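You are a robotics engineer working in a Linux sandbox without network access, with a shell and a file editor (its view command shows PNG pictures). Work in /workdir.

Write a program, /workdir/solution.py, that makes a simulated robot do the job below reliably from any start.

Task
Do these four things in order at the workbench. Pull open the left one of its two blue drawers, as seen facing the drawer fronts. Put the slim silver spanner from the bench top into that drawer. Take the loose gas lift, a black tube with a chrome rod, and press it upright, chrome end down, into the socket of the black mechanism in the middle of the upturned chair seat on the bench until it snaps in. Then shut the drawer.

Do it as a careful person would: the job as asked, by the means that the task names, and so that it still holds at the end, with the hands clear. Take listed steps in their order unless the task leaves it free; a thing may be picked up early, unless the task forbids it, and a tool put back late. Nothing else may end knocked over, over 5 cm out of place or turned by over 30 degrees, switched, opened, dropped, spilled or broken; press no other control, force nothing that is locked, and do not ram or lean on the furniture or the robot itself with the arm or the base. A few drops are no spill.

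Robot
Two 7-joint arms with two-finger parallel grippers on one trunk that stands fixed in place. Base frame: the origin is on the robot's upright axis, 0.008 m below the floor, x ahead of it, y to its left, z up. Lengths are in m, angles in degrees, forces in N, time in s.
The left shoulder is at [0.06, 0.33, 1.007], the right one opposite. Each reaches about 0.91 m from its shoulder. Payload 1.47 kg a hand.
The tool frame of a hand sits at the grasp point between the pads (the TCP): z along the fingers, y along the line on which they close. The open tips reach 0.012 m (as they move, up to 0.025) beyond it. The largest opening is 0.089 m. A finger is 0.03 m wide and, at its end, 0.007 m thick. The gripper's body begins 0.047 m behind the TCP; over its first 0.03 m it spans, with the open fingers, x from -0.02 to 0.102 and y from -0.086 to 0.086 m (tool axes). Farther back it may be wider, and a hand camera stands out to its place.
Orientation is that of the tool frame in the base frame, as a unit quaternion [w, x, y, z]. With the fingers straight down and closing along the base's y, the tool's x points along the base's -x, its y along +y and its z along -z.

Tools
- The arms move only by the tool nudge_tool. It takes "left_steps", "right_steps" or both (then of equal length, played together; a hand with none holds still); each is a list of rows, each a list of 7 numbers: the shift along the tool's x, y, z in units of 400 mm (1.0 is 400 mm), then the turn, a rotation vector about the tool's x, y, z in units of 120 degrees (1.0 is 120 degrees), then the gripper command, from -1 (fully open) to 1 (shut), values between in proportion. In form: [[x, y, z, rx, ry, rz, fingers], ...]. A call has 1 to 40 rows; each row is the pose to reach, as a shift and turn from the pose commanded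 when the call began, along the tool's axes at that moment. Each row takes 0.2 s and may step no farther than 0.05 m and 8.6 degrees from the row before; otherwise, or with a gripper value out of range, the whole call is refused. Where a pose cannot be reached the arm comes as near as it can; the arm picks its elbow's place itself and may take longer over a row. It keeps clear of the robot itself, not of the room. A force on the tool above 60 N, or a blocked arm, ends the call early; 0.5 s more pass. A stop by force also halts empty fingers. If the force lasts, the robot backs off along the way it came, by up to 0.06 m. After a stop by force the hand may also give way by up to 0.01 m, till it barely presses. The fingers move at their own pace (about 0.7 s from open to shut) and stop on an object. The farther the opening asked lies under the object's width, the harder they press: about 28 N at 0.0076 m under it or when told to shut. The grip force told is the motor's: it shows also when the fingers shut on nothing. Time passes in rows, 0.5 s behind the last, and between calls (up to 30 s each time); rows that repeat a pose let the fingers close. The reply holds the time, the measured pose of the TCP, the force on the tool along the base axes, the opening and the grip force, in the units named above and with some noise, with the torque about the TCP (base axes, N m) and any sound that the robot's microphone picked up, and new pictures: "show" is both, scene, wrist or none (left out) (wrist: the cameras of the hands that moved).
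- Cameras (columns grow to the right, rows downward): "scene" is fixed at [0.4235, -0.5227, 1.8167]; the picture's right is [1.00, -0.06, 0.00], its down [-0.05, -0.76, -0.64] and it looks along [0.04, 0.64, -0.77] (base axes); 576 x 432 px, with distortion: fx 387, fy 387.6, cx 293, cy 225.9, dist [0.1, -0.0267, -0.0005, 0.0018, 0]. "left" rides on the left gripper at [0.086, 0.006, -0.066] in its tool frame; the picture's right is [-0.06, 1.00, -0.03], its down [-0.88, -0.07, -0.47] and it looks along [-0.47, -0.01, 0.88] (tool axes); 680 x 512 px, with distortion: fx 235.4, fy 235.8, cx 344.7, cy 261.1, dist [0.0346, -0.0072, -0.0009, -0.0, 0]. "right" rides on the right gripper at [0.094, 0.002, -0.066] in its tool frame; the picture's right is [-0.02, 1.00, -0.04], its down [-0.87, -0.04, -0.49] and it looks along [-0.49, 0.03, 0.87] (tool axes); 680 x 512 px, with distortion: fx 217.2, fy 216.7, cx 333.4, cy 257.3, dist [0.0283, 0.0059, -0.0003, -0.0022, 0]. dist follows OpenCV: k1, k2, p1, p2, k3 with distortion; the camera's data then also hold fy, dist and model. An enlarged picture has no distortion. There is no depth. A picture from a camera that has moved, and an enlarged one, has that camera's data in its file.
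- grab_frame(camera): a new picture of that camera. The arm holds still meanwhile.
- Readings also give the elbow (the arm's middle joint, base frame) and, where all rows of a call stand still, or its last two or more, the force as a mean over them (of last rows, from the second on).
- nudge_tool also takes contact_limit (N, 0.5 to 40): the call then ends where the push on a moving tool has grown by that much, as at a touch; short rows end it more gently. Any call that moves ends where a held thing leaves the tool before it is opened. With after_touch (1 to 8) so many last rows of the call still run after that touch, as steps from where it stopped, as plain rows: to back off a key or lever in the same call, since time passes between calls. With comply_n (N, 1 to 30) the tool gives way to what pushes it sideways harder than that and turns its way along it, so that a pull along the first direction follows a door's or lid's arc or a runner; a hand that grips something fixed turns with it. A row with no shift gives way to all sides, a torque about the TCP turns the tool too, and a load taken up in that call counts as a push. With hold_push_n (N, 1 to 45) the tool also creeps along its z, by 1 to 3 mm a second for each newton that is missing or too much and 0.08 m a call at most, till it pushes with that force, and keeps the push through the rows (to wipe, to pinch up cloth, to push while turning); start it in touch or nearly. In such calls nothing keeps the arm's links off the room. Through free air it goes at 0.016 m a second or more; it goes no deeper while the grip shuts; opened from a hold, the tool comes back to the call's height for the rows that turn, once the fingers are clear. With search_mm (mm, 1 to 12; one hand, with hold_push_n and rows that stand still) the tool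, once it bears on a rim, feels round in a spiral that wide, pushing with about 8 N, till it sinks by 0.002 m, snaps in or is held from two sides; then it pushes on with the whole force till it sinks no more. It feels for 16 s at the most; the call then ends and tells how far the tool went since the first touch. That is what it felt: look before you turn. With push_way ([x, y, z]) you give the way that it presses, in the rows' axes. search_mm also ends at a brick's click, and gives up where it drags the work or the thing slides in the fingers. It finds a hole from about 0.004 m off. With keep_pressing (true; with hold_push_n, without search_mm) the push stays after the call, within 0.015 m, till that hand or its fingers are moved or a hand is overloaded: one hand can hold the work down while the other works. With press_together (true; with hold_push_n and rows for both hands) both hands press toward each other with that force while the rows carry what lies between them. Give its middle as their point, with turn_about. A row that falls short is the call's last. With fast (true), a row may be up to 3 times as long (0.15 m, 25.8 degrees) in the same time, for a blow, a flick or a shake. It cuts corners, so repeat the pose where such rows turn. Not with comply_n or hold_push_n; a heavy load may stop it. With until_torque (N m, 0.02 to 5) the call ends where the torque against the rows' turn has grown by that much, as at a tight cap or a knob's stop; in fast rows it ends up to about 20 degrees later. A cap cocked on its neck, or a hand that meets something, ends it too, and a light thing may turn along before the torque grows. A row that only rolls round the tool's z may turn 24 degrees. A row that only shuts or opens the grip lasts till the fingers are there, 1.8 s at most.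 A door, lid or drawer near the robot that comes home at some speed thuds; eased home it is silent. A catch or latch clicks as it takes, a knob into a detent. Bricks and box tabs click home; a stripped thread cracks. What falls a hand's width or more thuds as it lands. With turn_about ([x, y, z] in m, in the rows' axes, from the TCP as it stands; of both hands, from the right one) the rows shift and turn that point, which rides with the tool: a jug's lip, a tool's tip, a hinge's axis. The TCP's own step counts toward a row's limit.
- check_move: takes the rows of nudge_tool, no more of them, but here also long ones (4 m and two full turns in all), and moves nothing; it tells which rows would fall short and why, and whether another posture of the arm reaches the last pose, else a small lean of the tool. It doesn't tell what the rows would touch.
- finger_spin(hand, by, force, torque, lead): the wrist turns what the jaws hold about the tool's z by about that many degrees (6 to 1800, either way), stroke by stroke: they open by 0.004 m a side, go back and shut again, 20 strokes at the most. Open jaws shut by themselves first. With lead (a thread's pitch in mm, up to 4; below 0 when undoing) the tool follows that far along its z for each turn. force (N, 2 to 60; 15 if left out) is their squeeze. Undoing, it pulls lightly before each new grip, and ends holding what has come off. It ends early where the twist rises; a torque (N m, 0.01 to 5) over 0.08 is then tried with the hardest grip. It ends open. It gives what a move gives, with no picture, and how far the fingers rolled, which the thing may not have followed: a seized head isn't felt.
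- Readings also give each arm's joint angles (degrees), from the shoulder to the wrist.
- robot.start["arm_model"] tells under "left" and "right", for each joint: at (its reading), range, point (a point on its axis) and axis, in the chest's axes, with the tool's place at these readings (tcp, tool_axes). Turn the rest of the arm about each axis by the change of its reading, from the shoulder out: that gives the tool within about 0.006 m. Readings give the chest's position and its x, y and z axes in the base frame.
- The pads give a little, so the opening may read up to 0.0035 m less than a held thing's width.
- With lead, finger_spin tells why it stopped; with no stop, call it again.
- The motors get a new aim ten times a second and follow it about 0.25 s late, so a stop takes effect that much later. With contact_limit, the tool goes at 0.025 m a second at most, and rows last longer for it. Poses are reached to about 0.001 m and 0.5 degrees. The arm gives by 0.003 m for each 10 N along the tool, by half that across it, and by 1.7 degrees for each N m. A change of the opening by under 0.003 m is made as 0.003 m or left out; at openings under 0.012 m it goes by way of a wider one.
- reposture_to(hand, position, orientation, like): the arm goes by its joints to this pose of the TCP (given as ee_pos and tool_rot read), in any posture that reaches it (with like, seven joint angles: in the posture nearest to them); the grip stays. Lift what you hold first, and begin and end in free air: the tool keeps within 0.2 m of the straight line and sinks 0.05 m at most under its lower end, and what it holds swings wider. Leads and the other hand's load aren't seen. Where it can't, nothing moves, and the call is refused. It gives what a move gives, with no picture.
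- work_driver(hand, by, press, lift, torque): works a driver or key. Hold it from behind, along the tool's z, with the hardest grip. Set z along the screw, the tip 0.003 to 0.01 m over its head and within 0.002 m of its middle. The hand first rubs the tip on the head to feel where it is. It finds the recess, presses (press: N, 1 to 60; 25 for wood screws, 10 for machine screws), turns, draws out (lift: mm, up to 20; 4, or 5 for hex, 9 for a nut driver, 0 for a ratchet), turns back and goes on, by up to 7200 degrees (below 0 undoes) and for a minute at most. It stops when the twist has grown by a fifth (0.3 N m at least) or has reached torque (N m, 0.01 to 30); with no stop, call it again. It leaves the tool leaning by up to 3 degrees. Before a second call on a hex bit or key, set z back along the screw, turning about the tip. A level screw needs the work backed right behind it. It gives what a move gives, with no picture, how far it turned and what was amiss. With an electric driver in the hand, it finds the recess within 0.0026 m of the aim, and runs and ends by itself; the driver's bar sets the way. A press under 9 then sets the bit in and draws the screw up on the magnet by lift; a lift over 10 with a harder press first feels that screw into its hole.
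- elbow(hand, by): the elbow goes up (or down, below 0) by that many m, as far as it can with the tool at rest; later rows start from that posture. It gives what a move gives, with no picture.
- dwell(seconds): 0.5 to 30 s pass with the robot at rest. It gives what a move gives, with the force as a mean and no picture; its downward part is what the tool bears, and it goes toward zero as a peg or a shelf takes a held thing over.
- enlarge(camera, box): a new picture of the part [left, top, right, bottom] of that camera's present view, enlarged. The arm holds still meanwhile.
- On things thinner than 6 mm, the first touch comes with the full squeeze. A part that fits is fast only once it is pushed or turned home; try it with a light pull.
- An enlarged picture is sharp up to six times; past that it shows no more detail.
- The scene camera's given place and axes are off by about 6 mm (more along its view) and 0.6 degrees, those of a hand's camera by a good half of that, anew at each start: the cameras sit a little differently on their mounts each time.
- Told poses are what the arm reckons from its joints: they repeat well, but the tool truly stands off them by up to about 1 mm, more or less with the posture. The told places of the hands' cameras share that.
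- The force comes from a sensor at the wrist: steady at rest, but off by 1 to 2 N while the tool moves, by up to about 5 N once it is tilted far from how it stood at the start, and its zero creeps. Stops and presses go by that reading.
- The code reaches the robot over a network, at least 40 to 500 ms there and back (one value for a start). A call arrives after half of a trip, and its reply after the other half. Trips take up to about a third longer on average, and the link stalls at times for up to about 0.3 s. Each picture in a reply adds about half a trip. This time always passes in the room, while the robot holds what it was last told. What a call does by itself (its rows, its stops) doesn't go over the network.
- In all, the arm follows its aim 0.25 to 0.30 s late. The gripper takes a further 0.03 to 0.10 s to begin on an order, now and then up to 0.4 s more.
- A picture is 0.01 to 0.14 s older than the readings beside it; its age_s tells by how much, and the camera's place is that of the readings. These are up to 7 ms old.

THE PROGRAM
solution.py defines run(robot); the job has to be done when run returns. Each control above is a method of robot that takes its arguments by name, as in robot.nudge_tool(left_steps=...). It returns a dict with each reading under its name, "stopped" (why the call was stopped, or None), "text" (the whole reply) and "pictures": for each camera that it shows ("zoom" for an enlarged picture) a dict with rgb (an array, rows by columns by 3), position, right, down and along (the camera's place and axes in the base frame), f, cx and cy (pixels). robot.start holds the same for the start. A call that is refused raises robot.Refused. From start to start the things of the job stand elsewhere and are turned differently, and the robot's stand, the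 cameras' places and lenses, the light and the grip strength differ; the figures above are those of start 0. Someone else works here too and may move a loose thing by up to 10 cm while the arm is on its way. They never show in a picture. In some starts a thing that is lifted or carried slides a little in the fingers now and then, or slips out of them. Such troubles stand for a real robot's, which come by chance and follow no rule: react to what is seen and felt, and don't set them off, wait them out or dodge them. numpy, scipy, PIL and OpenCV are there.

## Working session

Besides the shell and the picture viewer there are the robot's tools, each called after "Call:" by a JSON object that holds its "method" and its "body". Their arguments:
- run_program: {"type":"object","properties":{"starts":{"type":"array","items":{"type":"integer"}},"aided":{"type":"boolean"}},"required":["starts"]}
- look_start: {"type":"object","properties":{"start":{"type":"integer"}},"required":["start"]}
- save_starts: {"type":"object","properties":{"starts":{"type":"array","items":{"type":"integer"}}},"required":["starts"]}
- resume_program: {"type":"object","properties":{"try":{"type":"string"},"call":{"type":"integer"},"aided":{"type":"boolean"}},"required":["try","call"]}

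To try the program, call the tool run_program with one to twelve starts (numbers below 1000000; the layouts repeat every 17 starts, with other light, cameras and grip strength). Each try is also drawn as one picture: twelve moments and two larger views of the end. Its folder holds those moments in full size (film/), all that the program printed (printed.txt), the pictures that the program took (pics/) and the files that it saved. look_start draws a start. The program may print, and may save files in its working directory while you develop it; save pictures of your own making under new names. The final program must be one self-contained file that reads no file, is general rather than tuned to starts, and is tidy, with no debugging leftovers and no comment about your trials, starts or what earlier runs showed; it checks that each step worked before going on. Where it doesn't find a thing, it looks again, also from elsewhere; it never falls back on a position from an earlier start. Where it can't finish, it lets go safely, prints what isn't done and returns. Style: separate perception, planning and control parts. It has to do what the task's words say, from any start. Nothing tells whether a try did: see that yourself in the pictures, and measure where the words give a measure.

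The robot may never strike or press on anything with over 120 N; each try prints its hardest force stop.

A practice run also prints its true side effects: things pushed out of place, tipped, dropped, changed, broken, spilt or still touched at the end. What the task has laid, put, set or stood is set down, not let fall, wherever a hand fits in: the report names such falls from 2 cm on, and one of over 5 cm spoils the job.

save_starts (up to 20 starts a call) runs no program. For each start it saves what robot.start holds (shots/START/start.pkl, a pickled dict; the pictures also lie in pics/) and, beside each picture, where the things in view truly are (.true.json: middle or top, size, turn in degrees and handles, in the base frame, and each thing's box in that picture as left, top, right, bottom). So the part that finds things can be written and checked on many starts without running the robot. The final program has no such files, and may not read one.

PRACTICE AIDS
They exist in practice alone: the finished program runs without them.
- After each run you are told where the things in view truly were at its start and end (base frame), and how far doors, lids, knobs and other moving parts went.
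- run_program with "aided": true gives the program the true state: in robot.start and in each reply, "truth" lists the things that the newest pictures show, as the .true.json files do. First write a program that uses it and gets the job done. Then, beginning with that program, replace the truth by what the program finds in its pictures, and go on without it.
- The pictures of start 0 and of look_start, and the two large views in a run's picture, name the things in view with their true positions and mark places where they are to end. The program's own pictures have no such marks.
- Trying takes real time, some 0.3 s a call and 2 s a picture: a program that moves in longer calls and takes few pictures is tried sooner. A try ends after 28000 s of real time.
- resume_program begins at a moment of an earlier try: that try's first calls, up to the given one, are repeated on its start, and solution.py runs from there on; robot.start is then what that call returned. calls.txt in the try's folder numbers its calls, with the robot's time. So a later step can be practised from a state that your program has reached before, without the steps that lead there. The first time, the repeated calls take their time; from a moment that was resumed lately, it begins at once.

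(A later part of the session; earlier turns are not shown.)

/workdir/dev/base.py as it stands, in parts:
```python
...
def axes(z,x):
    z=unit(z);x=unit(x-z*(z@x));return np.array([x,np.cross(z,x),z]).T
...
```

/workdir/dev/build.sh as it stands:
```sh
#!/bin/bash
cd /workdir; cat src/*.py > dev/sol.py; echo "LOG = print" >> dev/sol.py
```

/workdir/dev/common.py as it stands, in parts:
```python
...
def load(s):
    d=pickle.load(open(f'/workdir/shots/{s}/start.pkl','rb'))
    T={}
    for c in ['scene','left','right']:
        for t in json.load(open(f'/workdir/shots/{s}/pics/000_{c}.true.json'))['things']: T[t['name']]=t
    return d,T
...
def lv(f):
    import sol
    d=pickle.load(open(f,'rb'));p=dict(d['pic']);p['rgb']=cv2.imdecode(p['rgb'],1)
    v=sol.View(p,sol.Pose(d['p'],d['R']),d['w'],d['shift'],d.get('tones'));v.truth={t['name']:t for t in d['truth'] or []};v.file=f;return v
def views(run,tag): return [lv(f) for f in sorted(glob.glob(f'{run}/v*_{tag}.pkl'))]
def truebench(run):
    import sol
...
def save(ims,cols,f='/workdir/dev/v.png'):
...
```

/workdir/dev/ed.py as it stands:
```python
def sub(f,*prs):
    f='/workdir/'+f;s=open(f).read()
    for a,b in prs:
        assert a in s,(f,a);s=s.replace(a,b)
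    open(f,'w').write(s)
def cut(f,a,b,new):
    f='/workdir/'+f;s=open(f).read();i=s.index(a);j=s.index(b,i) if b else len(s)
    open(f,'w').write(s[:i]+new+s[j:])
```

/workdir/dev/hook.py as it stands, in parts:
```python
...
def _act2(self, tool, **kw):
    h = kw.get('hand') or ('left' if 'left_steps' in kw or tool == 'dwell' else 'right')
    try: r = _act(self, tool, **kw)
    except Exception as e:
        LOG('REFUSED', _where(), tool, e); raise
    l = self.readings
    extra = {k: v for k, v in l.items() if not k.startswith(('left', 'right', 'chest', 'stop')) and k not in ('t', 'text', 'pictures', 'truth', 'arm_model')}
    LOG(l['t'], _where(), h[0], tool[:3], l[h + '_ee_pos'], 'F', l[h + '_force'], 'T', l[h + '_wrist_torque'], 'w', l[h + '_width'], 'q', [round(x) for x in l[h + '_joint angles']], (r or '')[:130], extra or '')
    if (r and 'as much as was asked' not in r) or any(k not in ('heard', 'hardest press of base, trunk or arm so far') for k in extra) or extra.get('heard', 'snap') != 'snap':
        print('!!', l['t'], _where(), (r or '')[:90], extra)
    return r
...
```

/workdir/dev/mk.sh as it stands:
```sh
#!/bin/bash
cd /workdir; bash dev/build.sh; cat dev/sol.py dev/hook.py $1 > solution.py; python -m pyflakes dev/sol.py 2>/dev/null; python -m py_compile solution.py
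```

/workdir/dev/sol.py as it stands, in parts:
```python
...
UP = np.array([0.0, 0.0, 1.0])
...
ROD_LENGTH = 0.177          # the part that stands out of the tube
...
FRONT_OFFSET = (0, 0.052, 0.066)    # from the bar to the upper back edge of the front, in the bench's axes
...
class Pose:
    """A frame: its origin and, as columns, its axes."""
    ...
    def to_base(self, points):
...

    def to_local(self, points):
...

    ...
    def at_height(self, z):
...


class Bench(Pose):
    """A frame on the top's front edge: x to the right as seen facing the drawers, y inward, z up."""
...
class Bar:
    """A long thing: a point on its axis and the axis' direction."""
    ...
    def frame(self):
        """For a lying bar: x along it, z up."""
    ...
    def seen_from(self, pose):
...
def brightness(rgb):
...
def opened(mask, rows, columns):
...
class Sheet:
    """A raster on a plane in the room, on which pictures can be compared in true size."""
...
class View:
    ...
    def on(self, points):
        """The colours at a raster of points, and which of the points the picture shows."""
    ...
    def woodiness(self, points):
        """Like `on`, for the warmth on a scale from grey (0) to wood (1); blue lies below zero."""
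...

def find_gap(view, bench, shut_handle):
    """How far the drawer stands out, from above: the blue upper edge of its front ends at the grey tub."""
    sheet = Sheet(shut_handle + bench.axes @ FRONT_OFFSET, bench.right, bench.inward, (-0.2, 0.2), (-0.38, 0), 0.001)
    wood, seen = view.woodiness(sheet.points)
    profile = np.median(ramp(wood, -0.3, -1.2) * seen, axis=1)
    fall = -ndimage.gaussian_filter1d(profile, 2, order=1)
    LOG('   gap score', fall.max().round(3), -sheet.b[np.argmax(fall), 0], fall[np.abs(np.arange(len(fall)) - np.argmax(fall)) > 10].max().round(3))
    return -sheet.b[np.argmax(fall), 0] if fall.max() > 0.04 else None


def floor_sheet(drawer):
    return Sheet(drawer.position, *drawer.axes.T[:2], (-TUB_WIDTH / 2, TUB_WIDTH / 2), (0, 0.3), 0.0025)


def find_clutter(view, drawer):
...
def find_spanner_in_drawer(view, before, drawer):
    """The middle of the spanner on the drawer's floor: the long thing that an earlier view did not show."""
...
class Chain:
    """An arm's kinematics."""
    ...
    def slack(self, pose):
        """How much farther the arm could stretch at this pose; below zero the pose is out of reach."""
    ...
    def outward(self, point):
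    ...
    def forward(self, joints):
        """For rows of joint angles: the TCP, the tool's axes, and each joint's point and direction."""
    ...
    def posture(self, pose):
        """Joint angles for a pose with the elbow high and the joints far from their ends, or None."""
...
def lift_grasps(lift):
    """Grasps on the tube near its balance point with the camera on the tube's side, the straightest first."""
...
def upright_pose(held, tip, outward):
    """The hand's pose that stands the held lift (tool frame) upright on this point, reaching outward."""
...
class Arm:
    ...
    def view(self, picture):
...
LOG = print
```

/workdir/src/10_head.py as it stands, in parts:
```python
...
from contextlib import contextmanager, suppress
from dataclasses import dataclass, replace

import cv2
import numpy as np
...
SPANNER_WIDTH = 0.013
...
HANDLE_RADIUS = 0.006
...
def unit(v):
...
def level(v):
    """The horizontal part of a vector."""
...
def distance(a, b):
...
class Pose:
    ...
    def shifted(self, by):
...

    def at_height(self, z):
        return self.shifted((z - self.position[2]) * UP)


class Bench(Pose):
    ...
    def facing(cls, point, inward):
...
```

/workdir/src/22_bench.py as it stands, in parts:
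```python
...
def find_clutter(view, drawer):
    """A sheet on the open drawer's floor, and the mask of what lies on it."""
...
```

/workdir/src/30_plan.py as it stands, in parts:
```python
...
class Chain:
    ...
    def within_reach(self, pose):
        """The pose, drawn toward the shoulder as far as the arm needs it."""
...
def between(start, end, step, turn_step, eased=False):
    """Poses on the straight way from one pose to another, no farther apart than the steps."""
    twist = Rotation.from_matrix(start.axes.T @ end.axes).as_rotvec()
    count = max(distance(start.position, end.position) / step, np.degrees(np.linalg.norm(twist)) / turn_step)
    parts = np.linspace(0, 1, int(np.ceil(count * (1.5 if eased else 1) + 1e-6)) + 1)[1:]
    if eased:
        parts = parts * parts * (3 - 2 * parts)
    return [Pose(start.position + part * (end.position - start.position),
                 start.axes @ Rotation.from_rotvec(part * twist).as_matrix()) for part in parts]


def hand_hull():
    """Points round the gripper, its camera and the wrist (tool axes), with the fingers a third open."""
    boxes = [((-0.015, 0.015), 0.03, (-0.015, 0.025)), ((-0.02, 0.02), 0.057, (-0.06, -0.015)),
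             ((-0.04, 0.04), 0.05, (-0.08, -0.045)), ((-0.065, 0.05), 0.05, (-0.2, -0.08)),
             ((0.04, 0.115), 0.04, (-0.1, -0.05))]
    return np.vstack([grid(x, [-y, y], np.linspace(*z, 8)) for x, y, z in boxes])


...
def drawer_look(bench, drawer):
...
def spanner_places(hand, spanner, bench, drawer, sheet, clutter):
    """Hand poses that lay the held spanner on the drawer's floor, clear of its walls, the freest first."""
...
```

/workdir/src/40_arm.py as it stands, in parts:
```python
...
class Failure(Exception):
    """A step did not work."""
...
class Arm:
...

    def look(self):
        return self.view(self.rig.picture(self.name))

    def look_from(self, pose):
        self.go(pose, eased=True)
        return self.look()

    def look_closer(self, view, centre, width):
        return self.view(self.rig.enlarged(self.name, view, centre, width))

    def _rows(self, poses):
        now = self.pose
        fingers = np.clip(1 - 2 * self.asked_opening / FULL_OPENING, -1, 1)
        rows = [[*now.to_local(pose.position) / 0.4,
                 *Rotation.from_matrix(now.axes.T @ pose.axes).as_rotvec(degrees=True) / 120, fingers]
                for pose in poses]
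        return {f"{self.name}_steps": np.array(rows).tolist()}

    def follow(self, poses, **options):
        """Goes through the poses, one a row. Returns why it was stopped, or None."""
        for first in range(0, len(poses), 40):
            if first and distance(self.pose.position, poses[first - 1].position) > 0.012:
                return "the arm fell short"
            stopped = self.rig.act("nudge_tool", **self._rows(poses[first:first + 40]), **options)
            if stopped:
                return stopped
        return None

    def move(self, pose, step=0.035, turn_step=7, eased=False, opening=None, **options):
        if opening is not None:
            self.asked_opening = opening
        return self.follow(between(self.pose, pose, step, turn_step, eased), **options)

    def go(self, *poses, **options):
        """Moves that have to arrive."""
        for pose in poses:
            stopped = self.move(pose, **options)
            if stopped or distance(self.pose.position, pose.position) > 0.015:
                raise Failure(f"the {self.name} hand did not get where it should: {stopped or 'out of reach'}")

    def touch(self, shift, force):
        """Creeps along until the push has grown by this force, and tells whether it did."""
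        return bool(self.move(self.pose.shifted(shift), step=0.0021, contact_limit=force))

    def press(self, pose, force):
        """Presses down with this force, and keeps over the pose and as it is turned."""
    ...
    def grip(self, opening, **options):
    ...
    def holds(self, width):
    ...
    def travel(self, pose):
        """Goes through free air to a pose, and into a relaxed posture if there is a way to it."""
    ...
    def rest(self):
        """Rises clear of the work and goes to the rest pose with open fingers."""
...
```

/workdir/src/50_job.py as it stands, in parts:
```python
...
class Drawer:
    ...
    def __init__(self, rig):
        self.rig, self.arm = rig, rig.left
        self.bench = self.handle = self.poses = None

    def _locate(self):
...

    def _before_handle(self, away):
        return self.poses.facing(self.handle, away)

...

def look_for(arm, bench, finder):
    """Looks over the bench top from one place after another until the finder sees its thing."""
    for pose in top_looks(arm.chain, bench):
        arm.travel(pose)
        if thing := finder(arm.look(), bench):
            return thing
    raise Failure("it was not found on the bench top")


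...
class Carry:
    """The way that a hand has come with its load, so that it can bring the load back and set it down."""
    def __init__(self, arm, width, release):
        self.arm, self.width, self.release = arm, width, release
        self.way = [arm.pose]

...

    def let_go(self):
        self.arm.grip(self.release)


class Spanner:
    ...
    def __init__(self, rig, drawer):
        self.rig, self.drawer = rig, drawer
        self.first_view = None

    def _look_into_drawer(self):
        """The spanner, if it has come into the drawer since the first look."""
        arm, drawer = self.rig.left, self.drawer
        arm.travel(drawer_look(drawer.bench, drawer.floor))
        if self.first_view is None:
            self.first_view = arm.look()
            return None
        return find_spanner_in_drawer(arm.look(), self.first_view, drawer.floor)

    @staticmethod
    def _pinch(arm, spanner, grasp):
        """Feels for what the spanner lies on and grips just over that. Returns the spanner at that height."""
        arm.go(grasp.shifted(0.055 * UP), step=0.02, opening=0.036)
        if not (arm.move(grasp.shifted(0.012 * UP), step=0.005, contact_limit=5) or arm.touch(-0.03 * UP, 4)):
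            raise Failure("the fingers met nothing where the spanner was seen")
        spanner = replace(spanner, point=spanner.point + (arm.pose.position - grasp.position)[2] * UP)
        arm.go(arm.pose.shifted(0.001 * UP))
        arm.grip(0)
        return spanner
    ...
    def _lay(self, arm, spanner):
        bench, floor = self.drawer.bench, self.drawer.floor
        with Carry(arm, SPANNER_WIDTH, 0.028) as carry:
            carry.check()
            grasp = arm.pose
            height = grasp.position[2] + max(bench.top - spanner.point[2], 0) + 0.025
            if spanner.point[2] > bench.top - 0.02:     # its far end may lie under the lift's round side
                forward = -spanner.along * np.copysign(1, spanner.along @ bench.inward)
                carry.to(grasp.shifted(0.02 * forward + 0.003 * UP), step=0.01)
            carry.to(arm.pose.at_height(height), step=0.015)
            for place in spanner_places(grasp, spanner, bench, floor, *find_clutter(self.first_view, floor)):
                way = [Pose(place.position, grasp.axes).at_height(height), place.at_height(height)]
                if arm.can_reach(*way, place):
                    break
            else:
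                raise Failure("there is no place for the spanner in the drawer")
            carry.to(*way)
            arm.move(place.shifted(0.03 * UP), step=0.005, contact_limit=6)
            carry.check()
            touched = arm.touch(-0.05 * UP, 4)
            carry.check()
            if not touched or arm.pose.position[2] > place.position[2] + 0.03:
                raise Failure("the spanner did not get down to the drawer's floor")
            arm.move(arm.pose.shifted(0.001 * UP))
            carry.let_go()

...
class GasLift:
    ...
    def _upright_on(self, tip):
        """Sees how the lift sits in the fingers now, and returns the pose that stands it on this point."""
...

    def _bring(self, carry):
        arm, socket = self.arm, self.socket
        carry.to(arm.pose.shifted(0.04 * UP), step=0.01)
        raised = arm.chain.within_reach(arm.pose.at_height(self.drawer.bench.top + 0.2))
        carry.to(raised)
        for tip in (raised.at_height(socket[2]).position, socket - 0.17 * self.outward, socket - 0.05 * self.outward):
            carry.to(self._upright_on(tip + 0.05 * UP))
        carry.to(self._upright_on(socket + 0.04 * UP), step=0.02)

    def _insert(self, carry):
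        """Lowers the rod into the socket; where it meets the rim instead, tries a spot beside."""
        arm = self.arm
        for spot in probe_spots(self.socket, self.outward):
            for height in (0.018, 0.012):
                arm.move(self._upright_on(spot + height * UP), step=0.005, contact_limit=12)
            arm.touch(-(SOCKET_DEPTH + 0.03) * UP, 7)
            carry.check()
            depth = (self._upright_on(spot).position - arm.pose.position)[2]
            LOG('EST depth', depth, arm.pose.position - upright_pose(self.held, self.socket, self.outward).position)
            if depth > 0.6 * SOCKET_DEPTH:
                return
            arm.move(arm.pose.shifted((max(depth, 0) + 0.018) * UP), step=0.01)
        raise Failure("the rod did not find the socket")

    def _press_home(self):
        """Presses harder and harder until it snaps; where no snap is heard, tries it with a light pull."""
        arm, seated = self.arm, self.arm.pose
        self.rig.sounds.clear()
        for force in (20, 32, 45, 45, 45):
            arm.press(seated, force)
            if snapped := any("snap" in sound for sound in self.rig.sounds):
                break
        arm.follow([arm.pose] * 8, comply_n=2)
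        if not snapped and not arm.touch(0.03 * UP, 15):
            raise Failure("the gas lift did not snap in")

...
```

```bash
cd /workdir/dev; python - <<'EOF'
from common import *
import sol
from sol import *
ims=[];ws=[]
for s in (14,22,18):
    run=f'/workdir/runs/009_start{s}';B,T=truebench(run);h=np.array(T['tool drawer']['handles'][0])
    v=views(run,'tub')[0];v.tones=lv(glob.glob(run+'/v*_l_start.pkl')[0]).tones;ims.append(v.rgb)
    sh=Sheet(h+B.axes@FRONT_OFFSET,B.right,B.inward,(-.2,.2),(-.38,0),.004);w,seen=v.woodiness(sh.points);print(v.truth['tool drawer']['now'],v.tones,np.median(w,1).round(1)[15:])
save(ims,3)
EOF
```

```text
0.2558 (np.float32(0.38117763), np.float32(0.158277)) [-0.8 -0.8 -0.8 -0.8 -0.8 -0.8 -0.8 -0.8 -0.8 -0.8 -0.9 -1.2 -1.5 -1.7 -1.8 -1.9 -2.  -2.1 -2.  -1.6 -1.3 -1.2 -1.2 -1.2 -1.2 -1.2 -1.2 -1.1 -1.1 -1.1 -1.1
 -1.1 -1.1 -1.1 -1.1 -1.1 -1.1 -1.1 -1.1 -1.1 -1.1 -1.1 -1.2 -1.2 -1.1 -1.2 -1.2 -1.2 -1.2 -1.2 -1.2 -1.2 -1.2 -1.2 -1.2 -1.1 -1.1 -1.1 -1.1 -1.1 -1.1 -1.1
 -1.1 -1.1 -1.1 -1.1 -1.1 -1.1 -1.  -1.  -1.  -0.9 -0.8 -0.5 -0.   0.4  0.6  0.5  0.3  0.3]
0.2501 (np.float32(0.3991211), np.float32(0.16400546)) [-0.3 -0.3 -0.3 -0.3 -0.3 -0.3 -0.3 -0.3 -0.3 -0.4 -0.5 -0.7 -1.1 -1.3 -1.5 -1.5 -1.6 -1.7 -1.5 -1.2 -0.9 -0.9 -0.9 -0.9 -0.8 -0.8 -0.8 -0.8 -0.8 -0.8 -0.8
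 -0.8 -0.8 -0.8 -0.8 -0.8 -0.8 -0.8 -0.8 -0.8 -0.8 -0.8 -0.8 -0.8 -0.8 -0.8 -0.8 -0.8 -0.8 -0.8 -0.8 -0.8 -0.8 -0.8 -0.8 -0.8 -0.8 -0.8 -0.8 -0.8 -0.8 -0.8
 -0.8 -0.8 -0.8 -0.7 -0.7 -0.7 -0.7 -0.7 -0.6 -0.4  0.   0.6  1.   1.   0.9  0.7  0.7  0.7]
0.2592 (np.float32(0.30108047), np.float32(0.07889052)) [-0.5 -0.5 -0.5 -0.5 -0.5 -0.5 -0.5 -0.5 -0.5 -0.7 -0.9 -1.2 -1.3 -1.4 -1.5 -1.6 -1.6 -1.3 -1.  -0.9 -0.8 -0.8 -0.8 -0.8 -0.8 -0.8 -0.7 -0.7 -0.7 -0.7 -0.7
 -0.7 -0.7 -0.7 -0.7 -0.7 -0.7 -0.7 -0.7 -0.7 -0.7 -0.7 -0.7 -0.7 -0.7 -0.7 -0.8 -0.8 -0.8 -0.8 -0.8 -0.8 -0.8 -0.7 -0.7 -0.7 -0.7 -0.7 -0.7 -0.7 -0.7 -0.7
 -0.7 -0.7 -0.7 -0.7 -0.7 -0.7 -0.7 -0.7 -0.6 -0.4 -0.1  0.4  0.7  0.8  0.8  0.7  0.6  0.6]
```

View /workdir/dev/v.png

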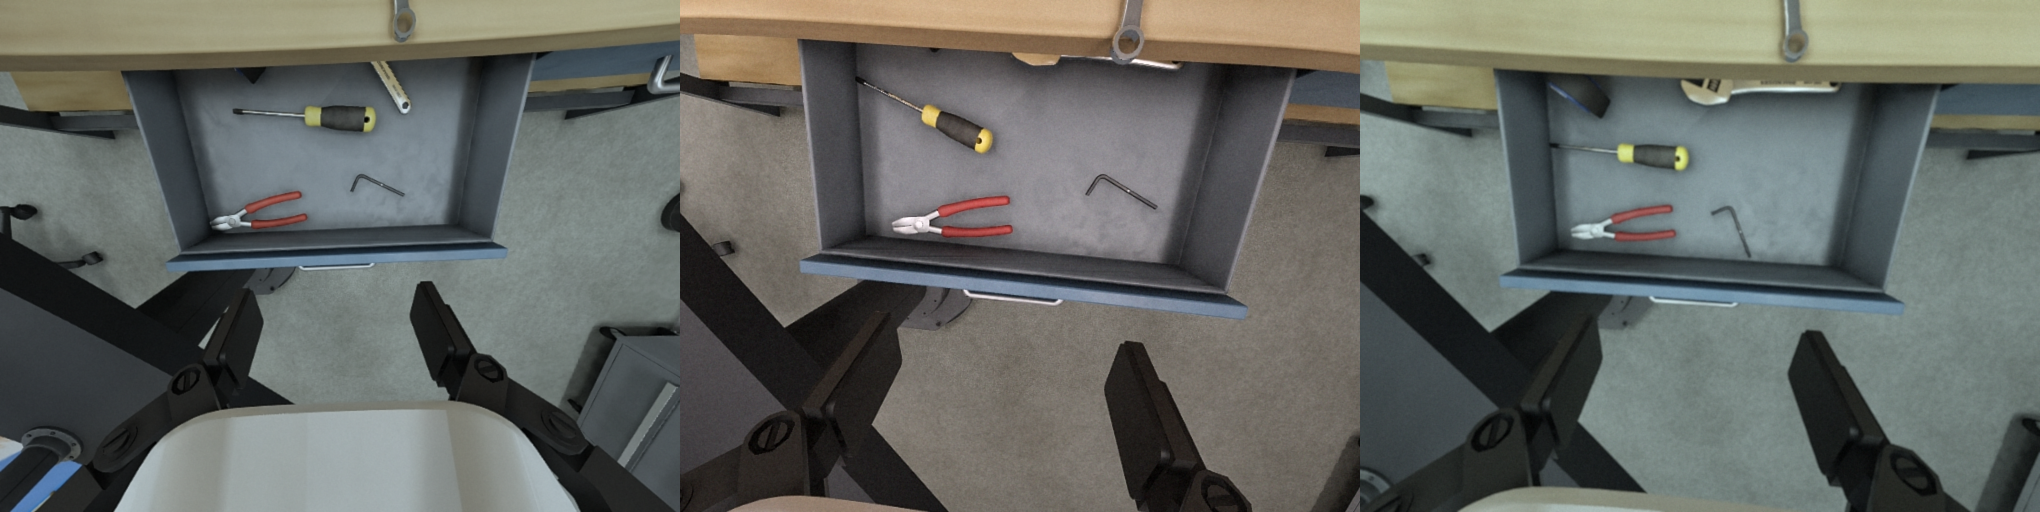

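```bash
cd /workdir/dev; python - <<'EOF'
from ed import *
cut('src/22_bench.py','def find_gap','def floor_sheet','''def find_gap(view, bench, shut_handle):
    """How far the open drawer stands out, from above: its front is a blue strip with a dark slit behind it."""
    sheet = Sheet(shut_handle + bench.axes @ FRONT_OFFSET, bench.right, bench.inward, (-0.2, 0.2), (-0.38, 0), 0.001)
    wood, seen = view.woodiness(sheet.points)
    blue = ndimage.uniform_filter1d(np.median(-wood * seen, axis=1), 20)
    near_strip = np.abs(sheet.b[:, 0] - sheet.b[np.argmax(blue), 0]) < 0.02
    light = np.median(brightness(view.on(sheet.points)[0]), axis=1)
    fall = -ndimage.gaussian_filter1d(light, 2, order=1) * near_strip
    gap = -sheet.b[np.argmax(fall), 0]
    LOG('   gap score', fall.max().round(3), gap, blue.max().round(2))
    return gap if blue.max() > 0.7 and fall.max() > 0.04 and gap > 0.05 else None


''')
EOF
bash build.sh; OMP_NUM_THREADS=1 python t19.py '0[01][569]*' | grep -o 'gap.*' | paste - - - -
cat > t20.py <<'EOF'
from common import *
import sol
from sol import *
for s in range(17):
    d,T=load(s);o,B=frame(T);b=Bench(o,B)
    ch=Chain(d['arm_model']['left'],Pose(np.array(d['chest position']),np.array(d['chest axes']).T))
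    lift=Bar(b.to_base([-.075,.21,.025]),b.right);g=next(x for x in lift_grasps(lift) if ch.slack(x)>.012);held=lift.seen_from(g)
    S=b.to_base([-.282,.597,.27]);out=ch.outward(S)
    end=upright_pose(held,S-.08*out+.06*UP,out)
    over=g.at_height(b.top+.3);twist=Rotation.from_matrix(g.axes.T@end.axes).as_rotvec()
    mid=Pose(over.position,g.axes@Rotation.from_rotvec(.3*twist).as_matrix())
    qa,qb=ch.posture(mid),ch.posture(end)
    t,a,P,_=ch.forward(np.linspace(qa,qb,9))
    tips=b.to_local(t+a@(held.point-ROD_LENGTH*held.along))
    print(s,round(ch.slack(mid),3),np.degrees(qa).round().astype(int),np.degrees(qb).round().astype(int),*[(x*100).round().astype(int) for x in tips[[0,2,4,6,7]]])
EOF
OMP_NUM_THREADS=1 python t20.py | sed 's/  */ /g; s/\[ /[/g'
```

```text
gap 0.201 1.14 1.0	gap 0.19 2.0 -1.8	gap 0.17 1.53 0.8	gap 0.168 1.22 -1.4
gap 0.187 1.12 1.0	gap 0.191 1.6 3.9	gap 0.203 0.8 -1.3	gap 0.186 0.85 -2.5
gap 0.214 0.98 -0.7	gap 0.206 1.52 -1.3	gap 0.182 1.08 -1.2	gap 0.199 1.12 -2.6
gap 0.2 1.14 -0.4	gap 0.207 1.07 0.2	gap 0.175 1.13 -0.7	gap 0.174 1.33 0.4
gap 0.18 1.19 -1.1	gap 0.181 0.97 -2.6	gap 0.194 1.15 -1.2	gap 0.194 0.98 1.4
gap 0.183 1.13 -0.2	gap 0.188 1.19 1.0		
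0 0.125 [5 14 10 95 -8 43 -16] [-17 23 -2 87 -3 -20 3] [-23 17 21] [-21 25 22] [-22 35 24] [-25 44 28] [-28 48 30]
1 0.131 [0 12 4 97 -5 42 -18] [-28 22 -3 88 -3 -20 5] [-23 17 21] [-21 25 22] [-22 35 24] [-25 44 28] [-28 48 30]
2 0.135 [4 13 4 99 -4 41 -23] [-22 28 -3 82 -3 -19 4] [-23 17 21] [-21 25 22] [-22 35 24] [-25 44 28] [-28 48 30]
3 0.112 [3 17 13 91 -10 44 -15] [-19 24 1 85 2 -19 -2] [-23 17 21] [-21 25 21] [-21 35 24] [-25 44 28] [-28 48 30]
4 0.122 [4 16 4 94 -6 42 -16] [-23 23 -5 89 -4 -22 6] [-23 17 21] [-21 26 22] [-22 35 24] [-25 44 28] [-28 49 30]
5 0.155 [0 9 2 104 -6 39 -17] [-26 19 -10 96 -6 -25 9] [-23 17 21] [-21 26 22] [-22 35 24] [-25 44 28] [-28 48 30]
6 0.148 [4 10 6 102 -4 39 -23] [-21 26 -2 85 -2 -21 3] [-23 17 21] [-21 25 22] [-22 35 24] [-25 44 28] [-27 48 30]
7 0.156 [6 9 8 104 -7 39 -16] [-20 19 -1 96 0 -25 1] [-23 17 21] [-21 25 22] [-21 35 24] [-25 44 28] [-27 48 30]
8 0.164 [3 7 0 107 -6 39 -16] [-25 17 -9 99 -5 -25 7] [-23 17 21] [-21 25 22] [-22 35 24] [-25 44 28] [-28 48 30]
9 0.17 [0 5 -3 108 -2 39 -24] [-31 22 -6 90 -6 -22 8] [-23 17 21] [-21 25 22] [-22 35 24] [-25 44 28] [-27 48 30]
10 0.211 [0 -6 -2 118 -5 39 -20] [-28 11 -13 104 -6 -25 8] [-23 16 21] [-21 25 22] [-21 35 24] [-25 44 28] [-27 48 30]
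11 0.216 [1 -5 -1 120 -1 37 -30] [-26 19 -7 94 -5 -23 6] [-23 16 22] [-21 25 22] [-22 34 25] [-25 44 28] [-27 48 30]
12 0.093 [17 22 0 85 -5 45 -16] [-16 26 0 84 0 -20 0] [-23 17 21] [-21 26 21] [-22 35 24] [-25 44 28] [-28 49 30]
13 0.164 [2 6 2 106 -4 39 -20] [-27 19 -4 93 -3 -23 4] [-23 17 21] [-21 25 22] [-22 35 24] [-25 44 28] [-27 48 30]
14 0.102 [5 21 8 88 -10 44 -12] [-20 23 -2 89 -2 -22 2] [-23 17 21] [-21 26 21] [-22 35 24] [-25 44 27] [-28 49 30]
15 0.181 [-1 3 -1 111 -2 38 -25] [-31 21 -5 92 -4 -23 5] [-23 16 21] [-21 25 22] [-22 35 24] [-25 44 28] [-27 48 30]
16 0.139 [2 12 5 100 -6 40 -16] [-23 21 -6 93 -4 -23 6] [-23 17 21] [-21 26 22] [-22 35 24] [-25 44 28] [-28 48 30]
```

```bash
cd /workdir/dev; python - <<'EOF'
from ed import *
sub('src/22_bench.py',("blue.max() > 0.7","blue.max() > 0.5"))
sub('src/10_head.py',("from dataclasses import dataclass, replace\n","from dataclasses import dataclass, replace\nfrom functools import partial\n"),
('''    def at_height(self, z):''','''    def toward(self, other, part):
        """The pose so far along the straight way to another."""
        twist = Rotation.from_matrix(self.axes.T @ other.axes).as_rotvec()
        return Pose(self.position + part * (other.position - self.position),
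                    self.axes @ Rotation.from_rotvec(part * twist).as_matrix())

    def at_height(self, z):'''))
cut('src/30_plan.py','    twist = Rotation.from_matrix(start.axes.T','def hand_hull','''    twist = np.degrees(Rotation.from_matrix(start.axes.T @ end.axes).magnitude())
    count = max(distance(start.position, end.position) / step, twist / turn_step)
    parts = np.linspace(0, 1, int(np.ceil(count * (1.5 if eased else 1) + 1e-6)) + 1)[1:]
    return [start.toward(end, part * part * (3 - 2 * part) if eased else part) for part in parts]


''')
sub('src/40_arm.py',("def touch(self, shift, force):","def touch(self, shift, force, step=0.0021):"),("step=0.0021, contact","step=step, contact"))
cut('src/50_job.py','    def _before_handle','def look_for','''    def look(self):
        """Looks into the drawer from above and sees how far it stands out. Returns the view."""
        self.arm.travel(drawer_look(self.bench, self.floor))
        view = self.arm.look()
        gap = find_gap(view, self.bench, self.poses.shut_handle)
        if gap is None and self.gap > 0.06:
            raise Failure("the drawer is not seen open")
        if gap is not None and abs(gap - self.gap) > 0.008:
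            self.handle = self.poses.shut_handle - gap * self.bench.inward
        return view

    @contextmanager
    def _holding_handle(self):
        """Takes the handle, and afterwards notes how far it has come along, lets go and moves away."""
        arm, poses = self.arm, self.poses
        ready = poses.facing(self.handle, 0.05)
        if distance(arm.pose.position, self.handle) > 0.2:
            arm.travel(poses.entry)
            arm.go(ready.shifted(0.1 * UP), eased=True)
        arm.grip(self.GRIP_OPENING)
        arm.go(ready, step=0.025, eased=True)
        taken_at = None
        try:
            arm.move(poses.facing(self.handle, 0.008), step=0.004, contact_limit=6)
            arm.grip(0, comply_n=3)
            if not arm.holds(2 * HANDLE_RADIUS):
                raise Failure("the fingers missed the drawer's handle")
            taken_at = arm.pose
            yield taken_at
        finally:
            if taken_at is not None:
                self.handle = self.handle + level(arm.pose.position - taken_at.position)
            arm.grip(self.GRIP_OPENING)
            arm.move(arm.pose.shifted(-0.04 * arm.pose.axes[:, 2]), step=0.02)
        arm.go(arm.pose.shifted(0.1 * UP), poses.entry)

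    def open(self):
        if self.handle is None:
            self._locate()
        else:
            self.look()
        arm, inward = self.arm, self.bench.inward
        with self._holding_handle() as start:
            arm.move(start.shifted((self.gap - self.poses.pull) * inward), step=0.012, eased=True, comply_n=5)
            run = level(start.position - arm.pose.position)
        if np.linalg.norm(run) > 0.1:
            self.bench = Bench.facing(self.bench.position, unit(run))
        self.view_when_opened = self.look()
        if self.gap < 0.17:
            raise Failure("the drawer did not come out far enough")

    def shut(self):
        arm, inward = self.arm, self.bench.inward
        self.look()
        with self._holding_handle() as start:
            home = start.shifted(self.gap * inward)
            arm.move(home.shifted(-0.012 * inward), step=0.012, eased=True, comply_n=5)
            for force in (12, 25, 38):
                arm.touch(0.035 * inward, force, step=0.0009)
                if (home.position - arm.pose.position) @ inward < 0.003:
                    break
        LOG('EST gap', self.gap)
        if self.gap > 0.006:
            raise Failure("the drawer did not go home")
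        arm.rest()


''')
cut('src/50_job.py','        self.way = [arm.pose]','    def let_go','''        self.origin, self.legs = arm.pose, []

    def __enter__(self):
        return self

    def __exit__(self, error, *_):
        if error and self.arm.asked_opening == 0 and self.arm.opening > 0.005:
            way_back = partial(self.arm.go, step=0.015, eased=True)
            for pose, mover in reversed(self.legs):
                with suppress(Failure):
                    way_back(pose)
                way_back = mover
            self.arm.touch(self.origin.position - 0.015 * UP - self.arm.pose.position, 12)
            self.let_go()

    def check(self):
        if not self.arm.holds(self.width):
            raise Failure("it is not in the fingers")

    def to(self, pose, step=0.025, by_joints=False):
        mover = self.arm.travel if by_joints else partial(self.arm.go, step=step, turn_step=6, eased=True)
        try:
            mover(pose)
        finally:
            self.check()
        self.legs.append((pose, mover))

''')
cut('src/50_job.py','        self.first_view = None\n','    @staticmethod','\n')
sub('src/50_job.py',("self.bench = self.handle = self.poses = None","self.bench = self.handle = self.poses = self.view_when_opened = None"),
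('''    @staticmethod
''','''    def _look_into_drawer(self):
        """The spanner, if it has come into the drawer since that was opened."""
        return find_spanner_in_drawer(self.drawer.look(), self.drawer.view_when_opened, self.drawer.floor)

    @staticmethod
'''),('''            for place in spanner_places(grasp, spanner, bench, floor, *find_clutter(self.first_view, floor)):''',
'''            for place in spanner_places(grasp, spanner, bench, floor, sheet, clutter):'''),
('''        with Carry(arm, SPANNER_WIDTH''','''        sheet, clutter = find_clutter(self.drawer.view_when_opened, floor)
        with Carry(arm, SPANNER_WIDTH'''),
("            carry.to(*way)\n","            for pose in way:\n                carry.to(pose)\n"),
("        arm.follow([arm.pose] * 8, comply_n=2)\n","        arm.press(arm.pose, 9)\n"))
cut('src/50_job.py','    def _bring','    def _insert','''    def _bring(self, carry):
        """Lifts it and swings it upright to the socket; by the joints, since the wrist passes its straight."""
        arm, staging = self.arm, self.socket - 0.08 * self.outward + 0.06 * UP
        carry.to(arm.pose.shifted(0.03 * UP), step=0.01)
        tilted = Pose(arm.pose.position, arm.pose.toward(self._upright_on(staging), 0.3).axes)
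        carry.to(arm.chain.within_reach(tilted.at_height(self.socket[2] + 0.1)))
        carry.to(self._upright_on(staging), by_joints=True)
        carry.to(self._upright_on(self.socket + 0.04 * UP), step=0.02)

''')
sub('dev/hook.py',("'w', l[h + '_width'],","'w', l[h + '_width'], round(l[h + '_grasp_force']),"))
EOF
cd ..; bash dev/mk.sh
```

```text
(no output)
```

Call:
{"method": "run_program", "body": {"starts": [41,46,48,37,43,50], "aided": true}}

```text
start 41: the program ran to its end; ended at 234 s after 102 calls; force stops 0; side effects: none; picture: runs/017_start41/film.png
truly, at the start (base frame, m): tool drawer middle [0.704, 0.154, 0.616], slid to 0.0 (shut 0.0, open 0.36); spanner middle [0.665, 0.05, 0.745], turned 29.0 degrees; tilt mechanism middle [0.83, 0.612, 0.976], turned -50.0 degrees
truly, at the end (base frame, m): tool drawer middle [0.704, 0.154, 0.616], slid to 0.0 (shut 0.0, open 0.36); spanner middle [0.609, 0.205, 0.591], turned -60.0 degrees; tilt mechanism middle [0.83, 0.612, 0.976], turned -50.0 degrees; left-hand loop armrest middle [0.591, 0.518, 0.867], turned -50.0 degrees
truly, parts that move: tool drawer slides from 0 (shut) to 360 (open) mm: 0 at the start, 0 to 235.5 on the way, 0 at the end; gas lift tube of the bench seat slides from -100 (shut) to 0 (open) mm: -0 at the start, -0 to -0 on the way, -0 at the end; third swivel hood of the base turns from 0 (shut) to 360 (open) degrees: -0 at the start, -0 to -0 on the way, -0 at the end; third twin wheel of the base turns from 0 (shut) to 360 (open) degrees: 0 at the start, 0 to 0 on the way, 0 at the end; tension knob of the bench seat turns from 0 (shut) to 1440 (open) degrees: 360 at the start, 360 to 360 on the way, 360 at the end; turntable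 turns from 0 (shut) to 360 (open) degrees: -0 at the start, -0.2 to -0 on the way, -0.2 at the end; height lever of the bench seat turns from 0 (shut) to 7 (open) degrees: -0 at the start, -0 to -0 on the way, -0 at the end
All four steps are done.

start 46: the program ran to its end; ended at 500 s after 277 calls; force stops 0; side effects: none; picture: runs/017_start46/film.png
truly, at the start (base frame, m): tool drawer middle [0.755, 0.095, 0.624], slid to 0.0 (shut 0.0, open 0.36); spanner middle [0.717, -0.019, 0.753], turned 46.0 degrees; tilt mechanism middle [0.889, 0.55, 0.984], turned -51.0 degrees
truly, at the end (base frame, m): tool drawer middle [0.755, 0.095, 0.624], slid to -0.0 (shut 0.0, open 0.36); spanner middle [0.778, -0.019, 0.599], turned 130.0 degrees; tilt mechanism middle [0.889, 0.55, 0.984], turned -51.0 degrees; left-hand loop armrest middle [0.649, 0.46, 0.875], turned -51.0 degrees
truly, parts that move: tool drawer slides from 0 (shut) to 360 (open) mm: 0 at the start, 0 to 226.8 on the way, -0 at the end; gas lift tube of the bench seat slides from -100 (shut) to 0 (open) mm: -0 at the start, -0 to -0 on the way, -0 at the end; tension knob of the bench seat turns from 0 (shut) to 1440 (open) degrees: 360 at the start, 360 to 360 on the way, 360 at the end; height lever of the bench seat turns from 0 (shut) to 7 (open) degrees: -0 at the start, -0 to -0 on the way, -0 at the end; third swivel hood of the base turns from 0 (shut) to 360 (open) degrees: -0 at the start, -0 to -0 on the way, -0 at the end; driver bit turns from 0 (shut) to 360 (open) degrees: -0 at the start, -0 to -0 on the way, -0 at the end
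!! 80.7 go<to<_lay stopped in row 4 (right hand): the held thing left the tool; the commanded pose is now the {}
Trouble in putting the spanner into it: it is not in the fingers.
Trouble in pressing the gas lift into the seat: the rod did not find the socket.
All four steps are done.

start 48: the program ran to its end; ended at 236 s after 104 calls; force stops 0; side effects: none; picture: runs/017_start48/film.png
truly, at the start (base frame, m): tool drawer middle [0.767, 0.161, 0.618], slid to 0.0 (shut 0.0, open 0.36); spanner middle [0.733, 0.051, 0.747], turned 58.0 degrees; tilt mechanism middle [0.85, 0.629, 0.978], turned -45.0 degrees
truly, at the end (base frame, m): tool drawer middle [0.767, 0.161, 0.618], slid to 0.0 (shut 0.0, open 0.36); spanner middle [0.698, 0.175, 0.593], turned -44.0 degrees; tilt mechanism middle [0.85, 0.629, 0.978], turned -45.0 degrees; left-hand loop armrest middle [0.621, 0.512, 0.869], turned -45.0 degrees
truly, parts that move: tool drawer slides from 0 (shut) to 360 (open) mm: 0 at the start, 0 to 244.9 on the way, 0 at the end; gas lift tube of the bench seat slides from -100 (shut) to 0 (open) mm: -0 at the start, -0 to -0 on the way, -0 at the end; tension knob of the bench seat turns from 0 (shut) to 1440 (open) degrees: 360 at the start, 360 to 360 on the way, 360 at the end; height lever of the bench seat turns from 0 (shut) to 7 (open) degrees: -0 at the start, -0 to -0 on the way, -0 at the end; driver bit turns from 0 (shut) to 360 (open) degrees: -0 at the start, -0 to -0 on the way, -0 at the end
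All four steps are done.

start 37: the program ran to its end; ended at 292 s after 131 calls; force stops 0; side effects: spanner was dropped, not set down; spanner was let fall 17 cm into its place; picture: runs/017_start37/film.png
truly, at the start (base frame, m): tool drawer middle [0.739, 0.132, 0.634], slid to 0.0 (shut 0.0, open 0.36); spanner middle [0.694, 0.024, 0.763], turned 35.0 degrees; tilt mechanism middle [0.871, 0.588, 0.994], turned -51.0 degrees
truly, at the end (base frame, m): tool drawer middle [0.739, 0.132, 0.634], slid to 0.0 (shut 0.0, open 0.36); spanner middle [0.7, 0.099, 0.609], turned -51.0 degrees; tilt mechanism middle [0.871, 0.588, 0.994], turned -51.0 degrees; left-hand loop armrest middle [0.631, 0.497, 0.885], turned -51.0 degrees
truly, parts that move: tool drawer slides from 0 (shut) to 360 (open) mm: 0 at the start, 0 to 233.8 on the way, 0 at the end; gas lift tube of the bench seat slides from -100 (shut) to 0 (open) mm: -0 at the start, -0 to -0 on the way, -0 at the end; third swivel hood of the base turns from 0 (shut) to 360 (open) degrees: 0 at the start, 0 to 0 on the way, 0 at the end; third twin wheel of the base turns from 0 (shut) to 360 (open) degrees: 0 at the start, 0 to 0 on the way, 0 at the end; tension knob of the bench seat turns from 0 (shut) to 1440 (open) degrees: 360 at the start, 360 to 360 on the way, 360 at the end; turntable turns from 0 (shut) to 360 (open) degrees: -0 at the start, -0.2 to 0.2 on the way, -0.2 at the end; height lever of the bench seat turns from 0 (shut) to 7 (open) degrees: -0 at the start, -0 to -0 on the way, -0 at the end; driver bit turns from 0 (shut) to 360 (open) degrees: -0 at the start, -0 to -0 on the way, -0 at the end
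!! 80.2 go<to<_lay stopped in row 13 (left hand): the held thing left the tool; the commanded pose is now the {'heard': 'thud'}
Trouble in putting the spanner into it: it is not in the fingers.
!! 182.3 go<to<_bring stopped in row 15 (left hand): the held thing left the tool; the commanded pose is now the {'heard': 'thud'}
Trouble in pressing the gas lift into the seat: it is not in the fingers.
All four steps are done.

start 43: the program ran to its end; ended at 262 s after 118 calls; force stops 0; side effects: none; picture: runs/017_start43/film.png
truly, at the start (base frame, m): tool drawer middle [0.704, 0.33, 0.628], slid to 0.0 (shut 0.0, open 0.36); spanner middle [0.68, 0.217, 0.757], turned 38.0 degrees; tilt mechanism middle [0.749, 0.802, 0.988], turned -40.0 degrees
truly, at the end (base frame, m): tool drawer middle [0.704, 0.33, 0.628], slid to 0.0 (shut 0.0, open 0.36); spanner middle [0.72, 0.264, 0.603], turned -59.0 degrees; tilt mechanism middle [0.749, 0.802, 0.988], turned -40.0 degrees; left-hand loop armrest middle [0.53, 0.667, 0.879], turned -40.0 degrees
truly, parts that move: tool drawer slides from 0 (shut) to 360 (open) mm: 0 at the start, 0 to 240.6 on the way, 0 at the end; gas lift tube of the bench seat slides from -100 (shut) to 0 (open) mm: -0 at the start, -0 to -0 on the way, -0 at the end; third swivel hood of the base turns from 0 (shut) to 360 (open) degrees: -0 at the start, -0 to -0 on the way, -0 at the end; third twin wheel of the base turns from 0 (shut) to 360 (open) degrees: 0 at the start, 0 to 0 on the way, 0 at the end; tension knob of the bench seat turns from 0 (shut) to 1440 (open) degrees: 360 at the start, 360 to 360 on the way, 360 at the end; turntable turns from 0 (shut) to 360 (open) degrees: -0 at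 the start, -0 to 0.1 on the way, 0.1 at the end; height lever of the bench seat turns from 0 (shut) to 7 (open) degrees: -0 at the start, -0 to -0 on the way, -0 at the end
!! 72.8 go<to<_lay stopped in row 4 (left hand): the held thing left the tool; the commanded pose is now the  {}
Trouble in putting the spanner into it: it is not in the fingers.
!! 73.9 rest stopped in row 3 (left hand): the held thing left the tool; the commanded pose is now the  {}
All four steps are done.

start 50: the program ran to its end; ended at 244 s after 95 calls; force stops 0; side effects: none; picture: runs/017_start50/film.png
truly, at the start (base frame, m): tool drawer middle [0.737, 0.229, 0.618], slid to 0.0 (shut 0.0, open 0.36); spanner middle [0.714, 0.104, 0.748], turned 48.0 degrees; tilt mechanism middle [0.805, 0.699, 0.978], turned -43.0 degrees
truly, at the end (base frame, m): tool drawer middle [0.572, 0.051, 0.618], slid to 0.2426 (shut 0.0, open 0.36); spanner middle [0.714, 0.104, 0.748], turned 48.0 degrees; inside of the tool drawer top [0.596, 0.077, 0.59], turned 47.0 degrees; tilt mechanism middle [0.803, 0.698, 0.978], turned -53.0 degrees; left-hand loop armrest middle [0.56, 0.616, 0.869], turned -53.0 degrees; gas lift middle [0.621, 0.344, 0.768], turned 47.0 degrees
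truly, parts that move: tool drawer slides from 0 (shut) to 360 (open) mm: 0 at the start, 0 to 242.6 on the way, 242.6 at the end; gas lift tube of the bench seat slides from -100 (shut) to 0 (open) mm: -0 at the start, -0 to -0 on the way, -0 at the end; tension knob of the bench seat turns from 0 (shut) to 1440 (open) degrees: 360 at the start, 360 to 360 on the way, 360 at the end; turntable turns from 0 (shut) to 360 (open) degrees: -0 at the start, -10.3 to 0.1 on the way, -10.3 at the end
Trouble in putting the spanner into it: it is no longer where it was seen.
Trouble in putting the spanner into it: it is not in the fingers.
Trouble in putting the spanner into it: it is not in the fingers.
Trouble in putting the spanner into it: it is not in the fingers.
Not done: putting the spanner into it, pressing the gas lift into the seat, shutting the drawer.
```

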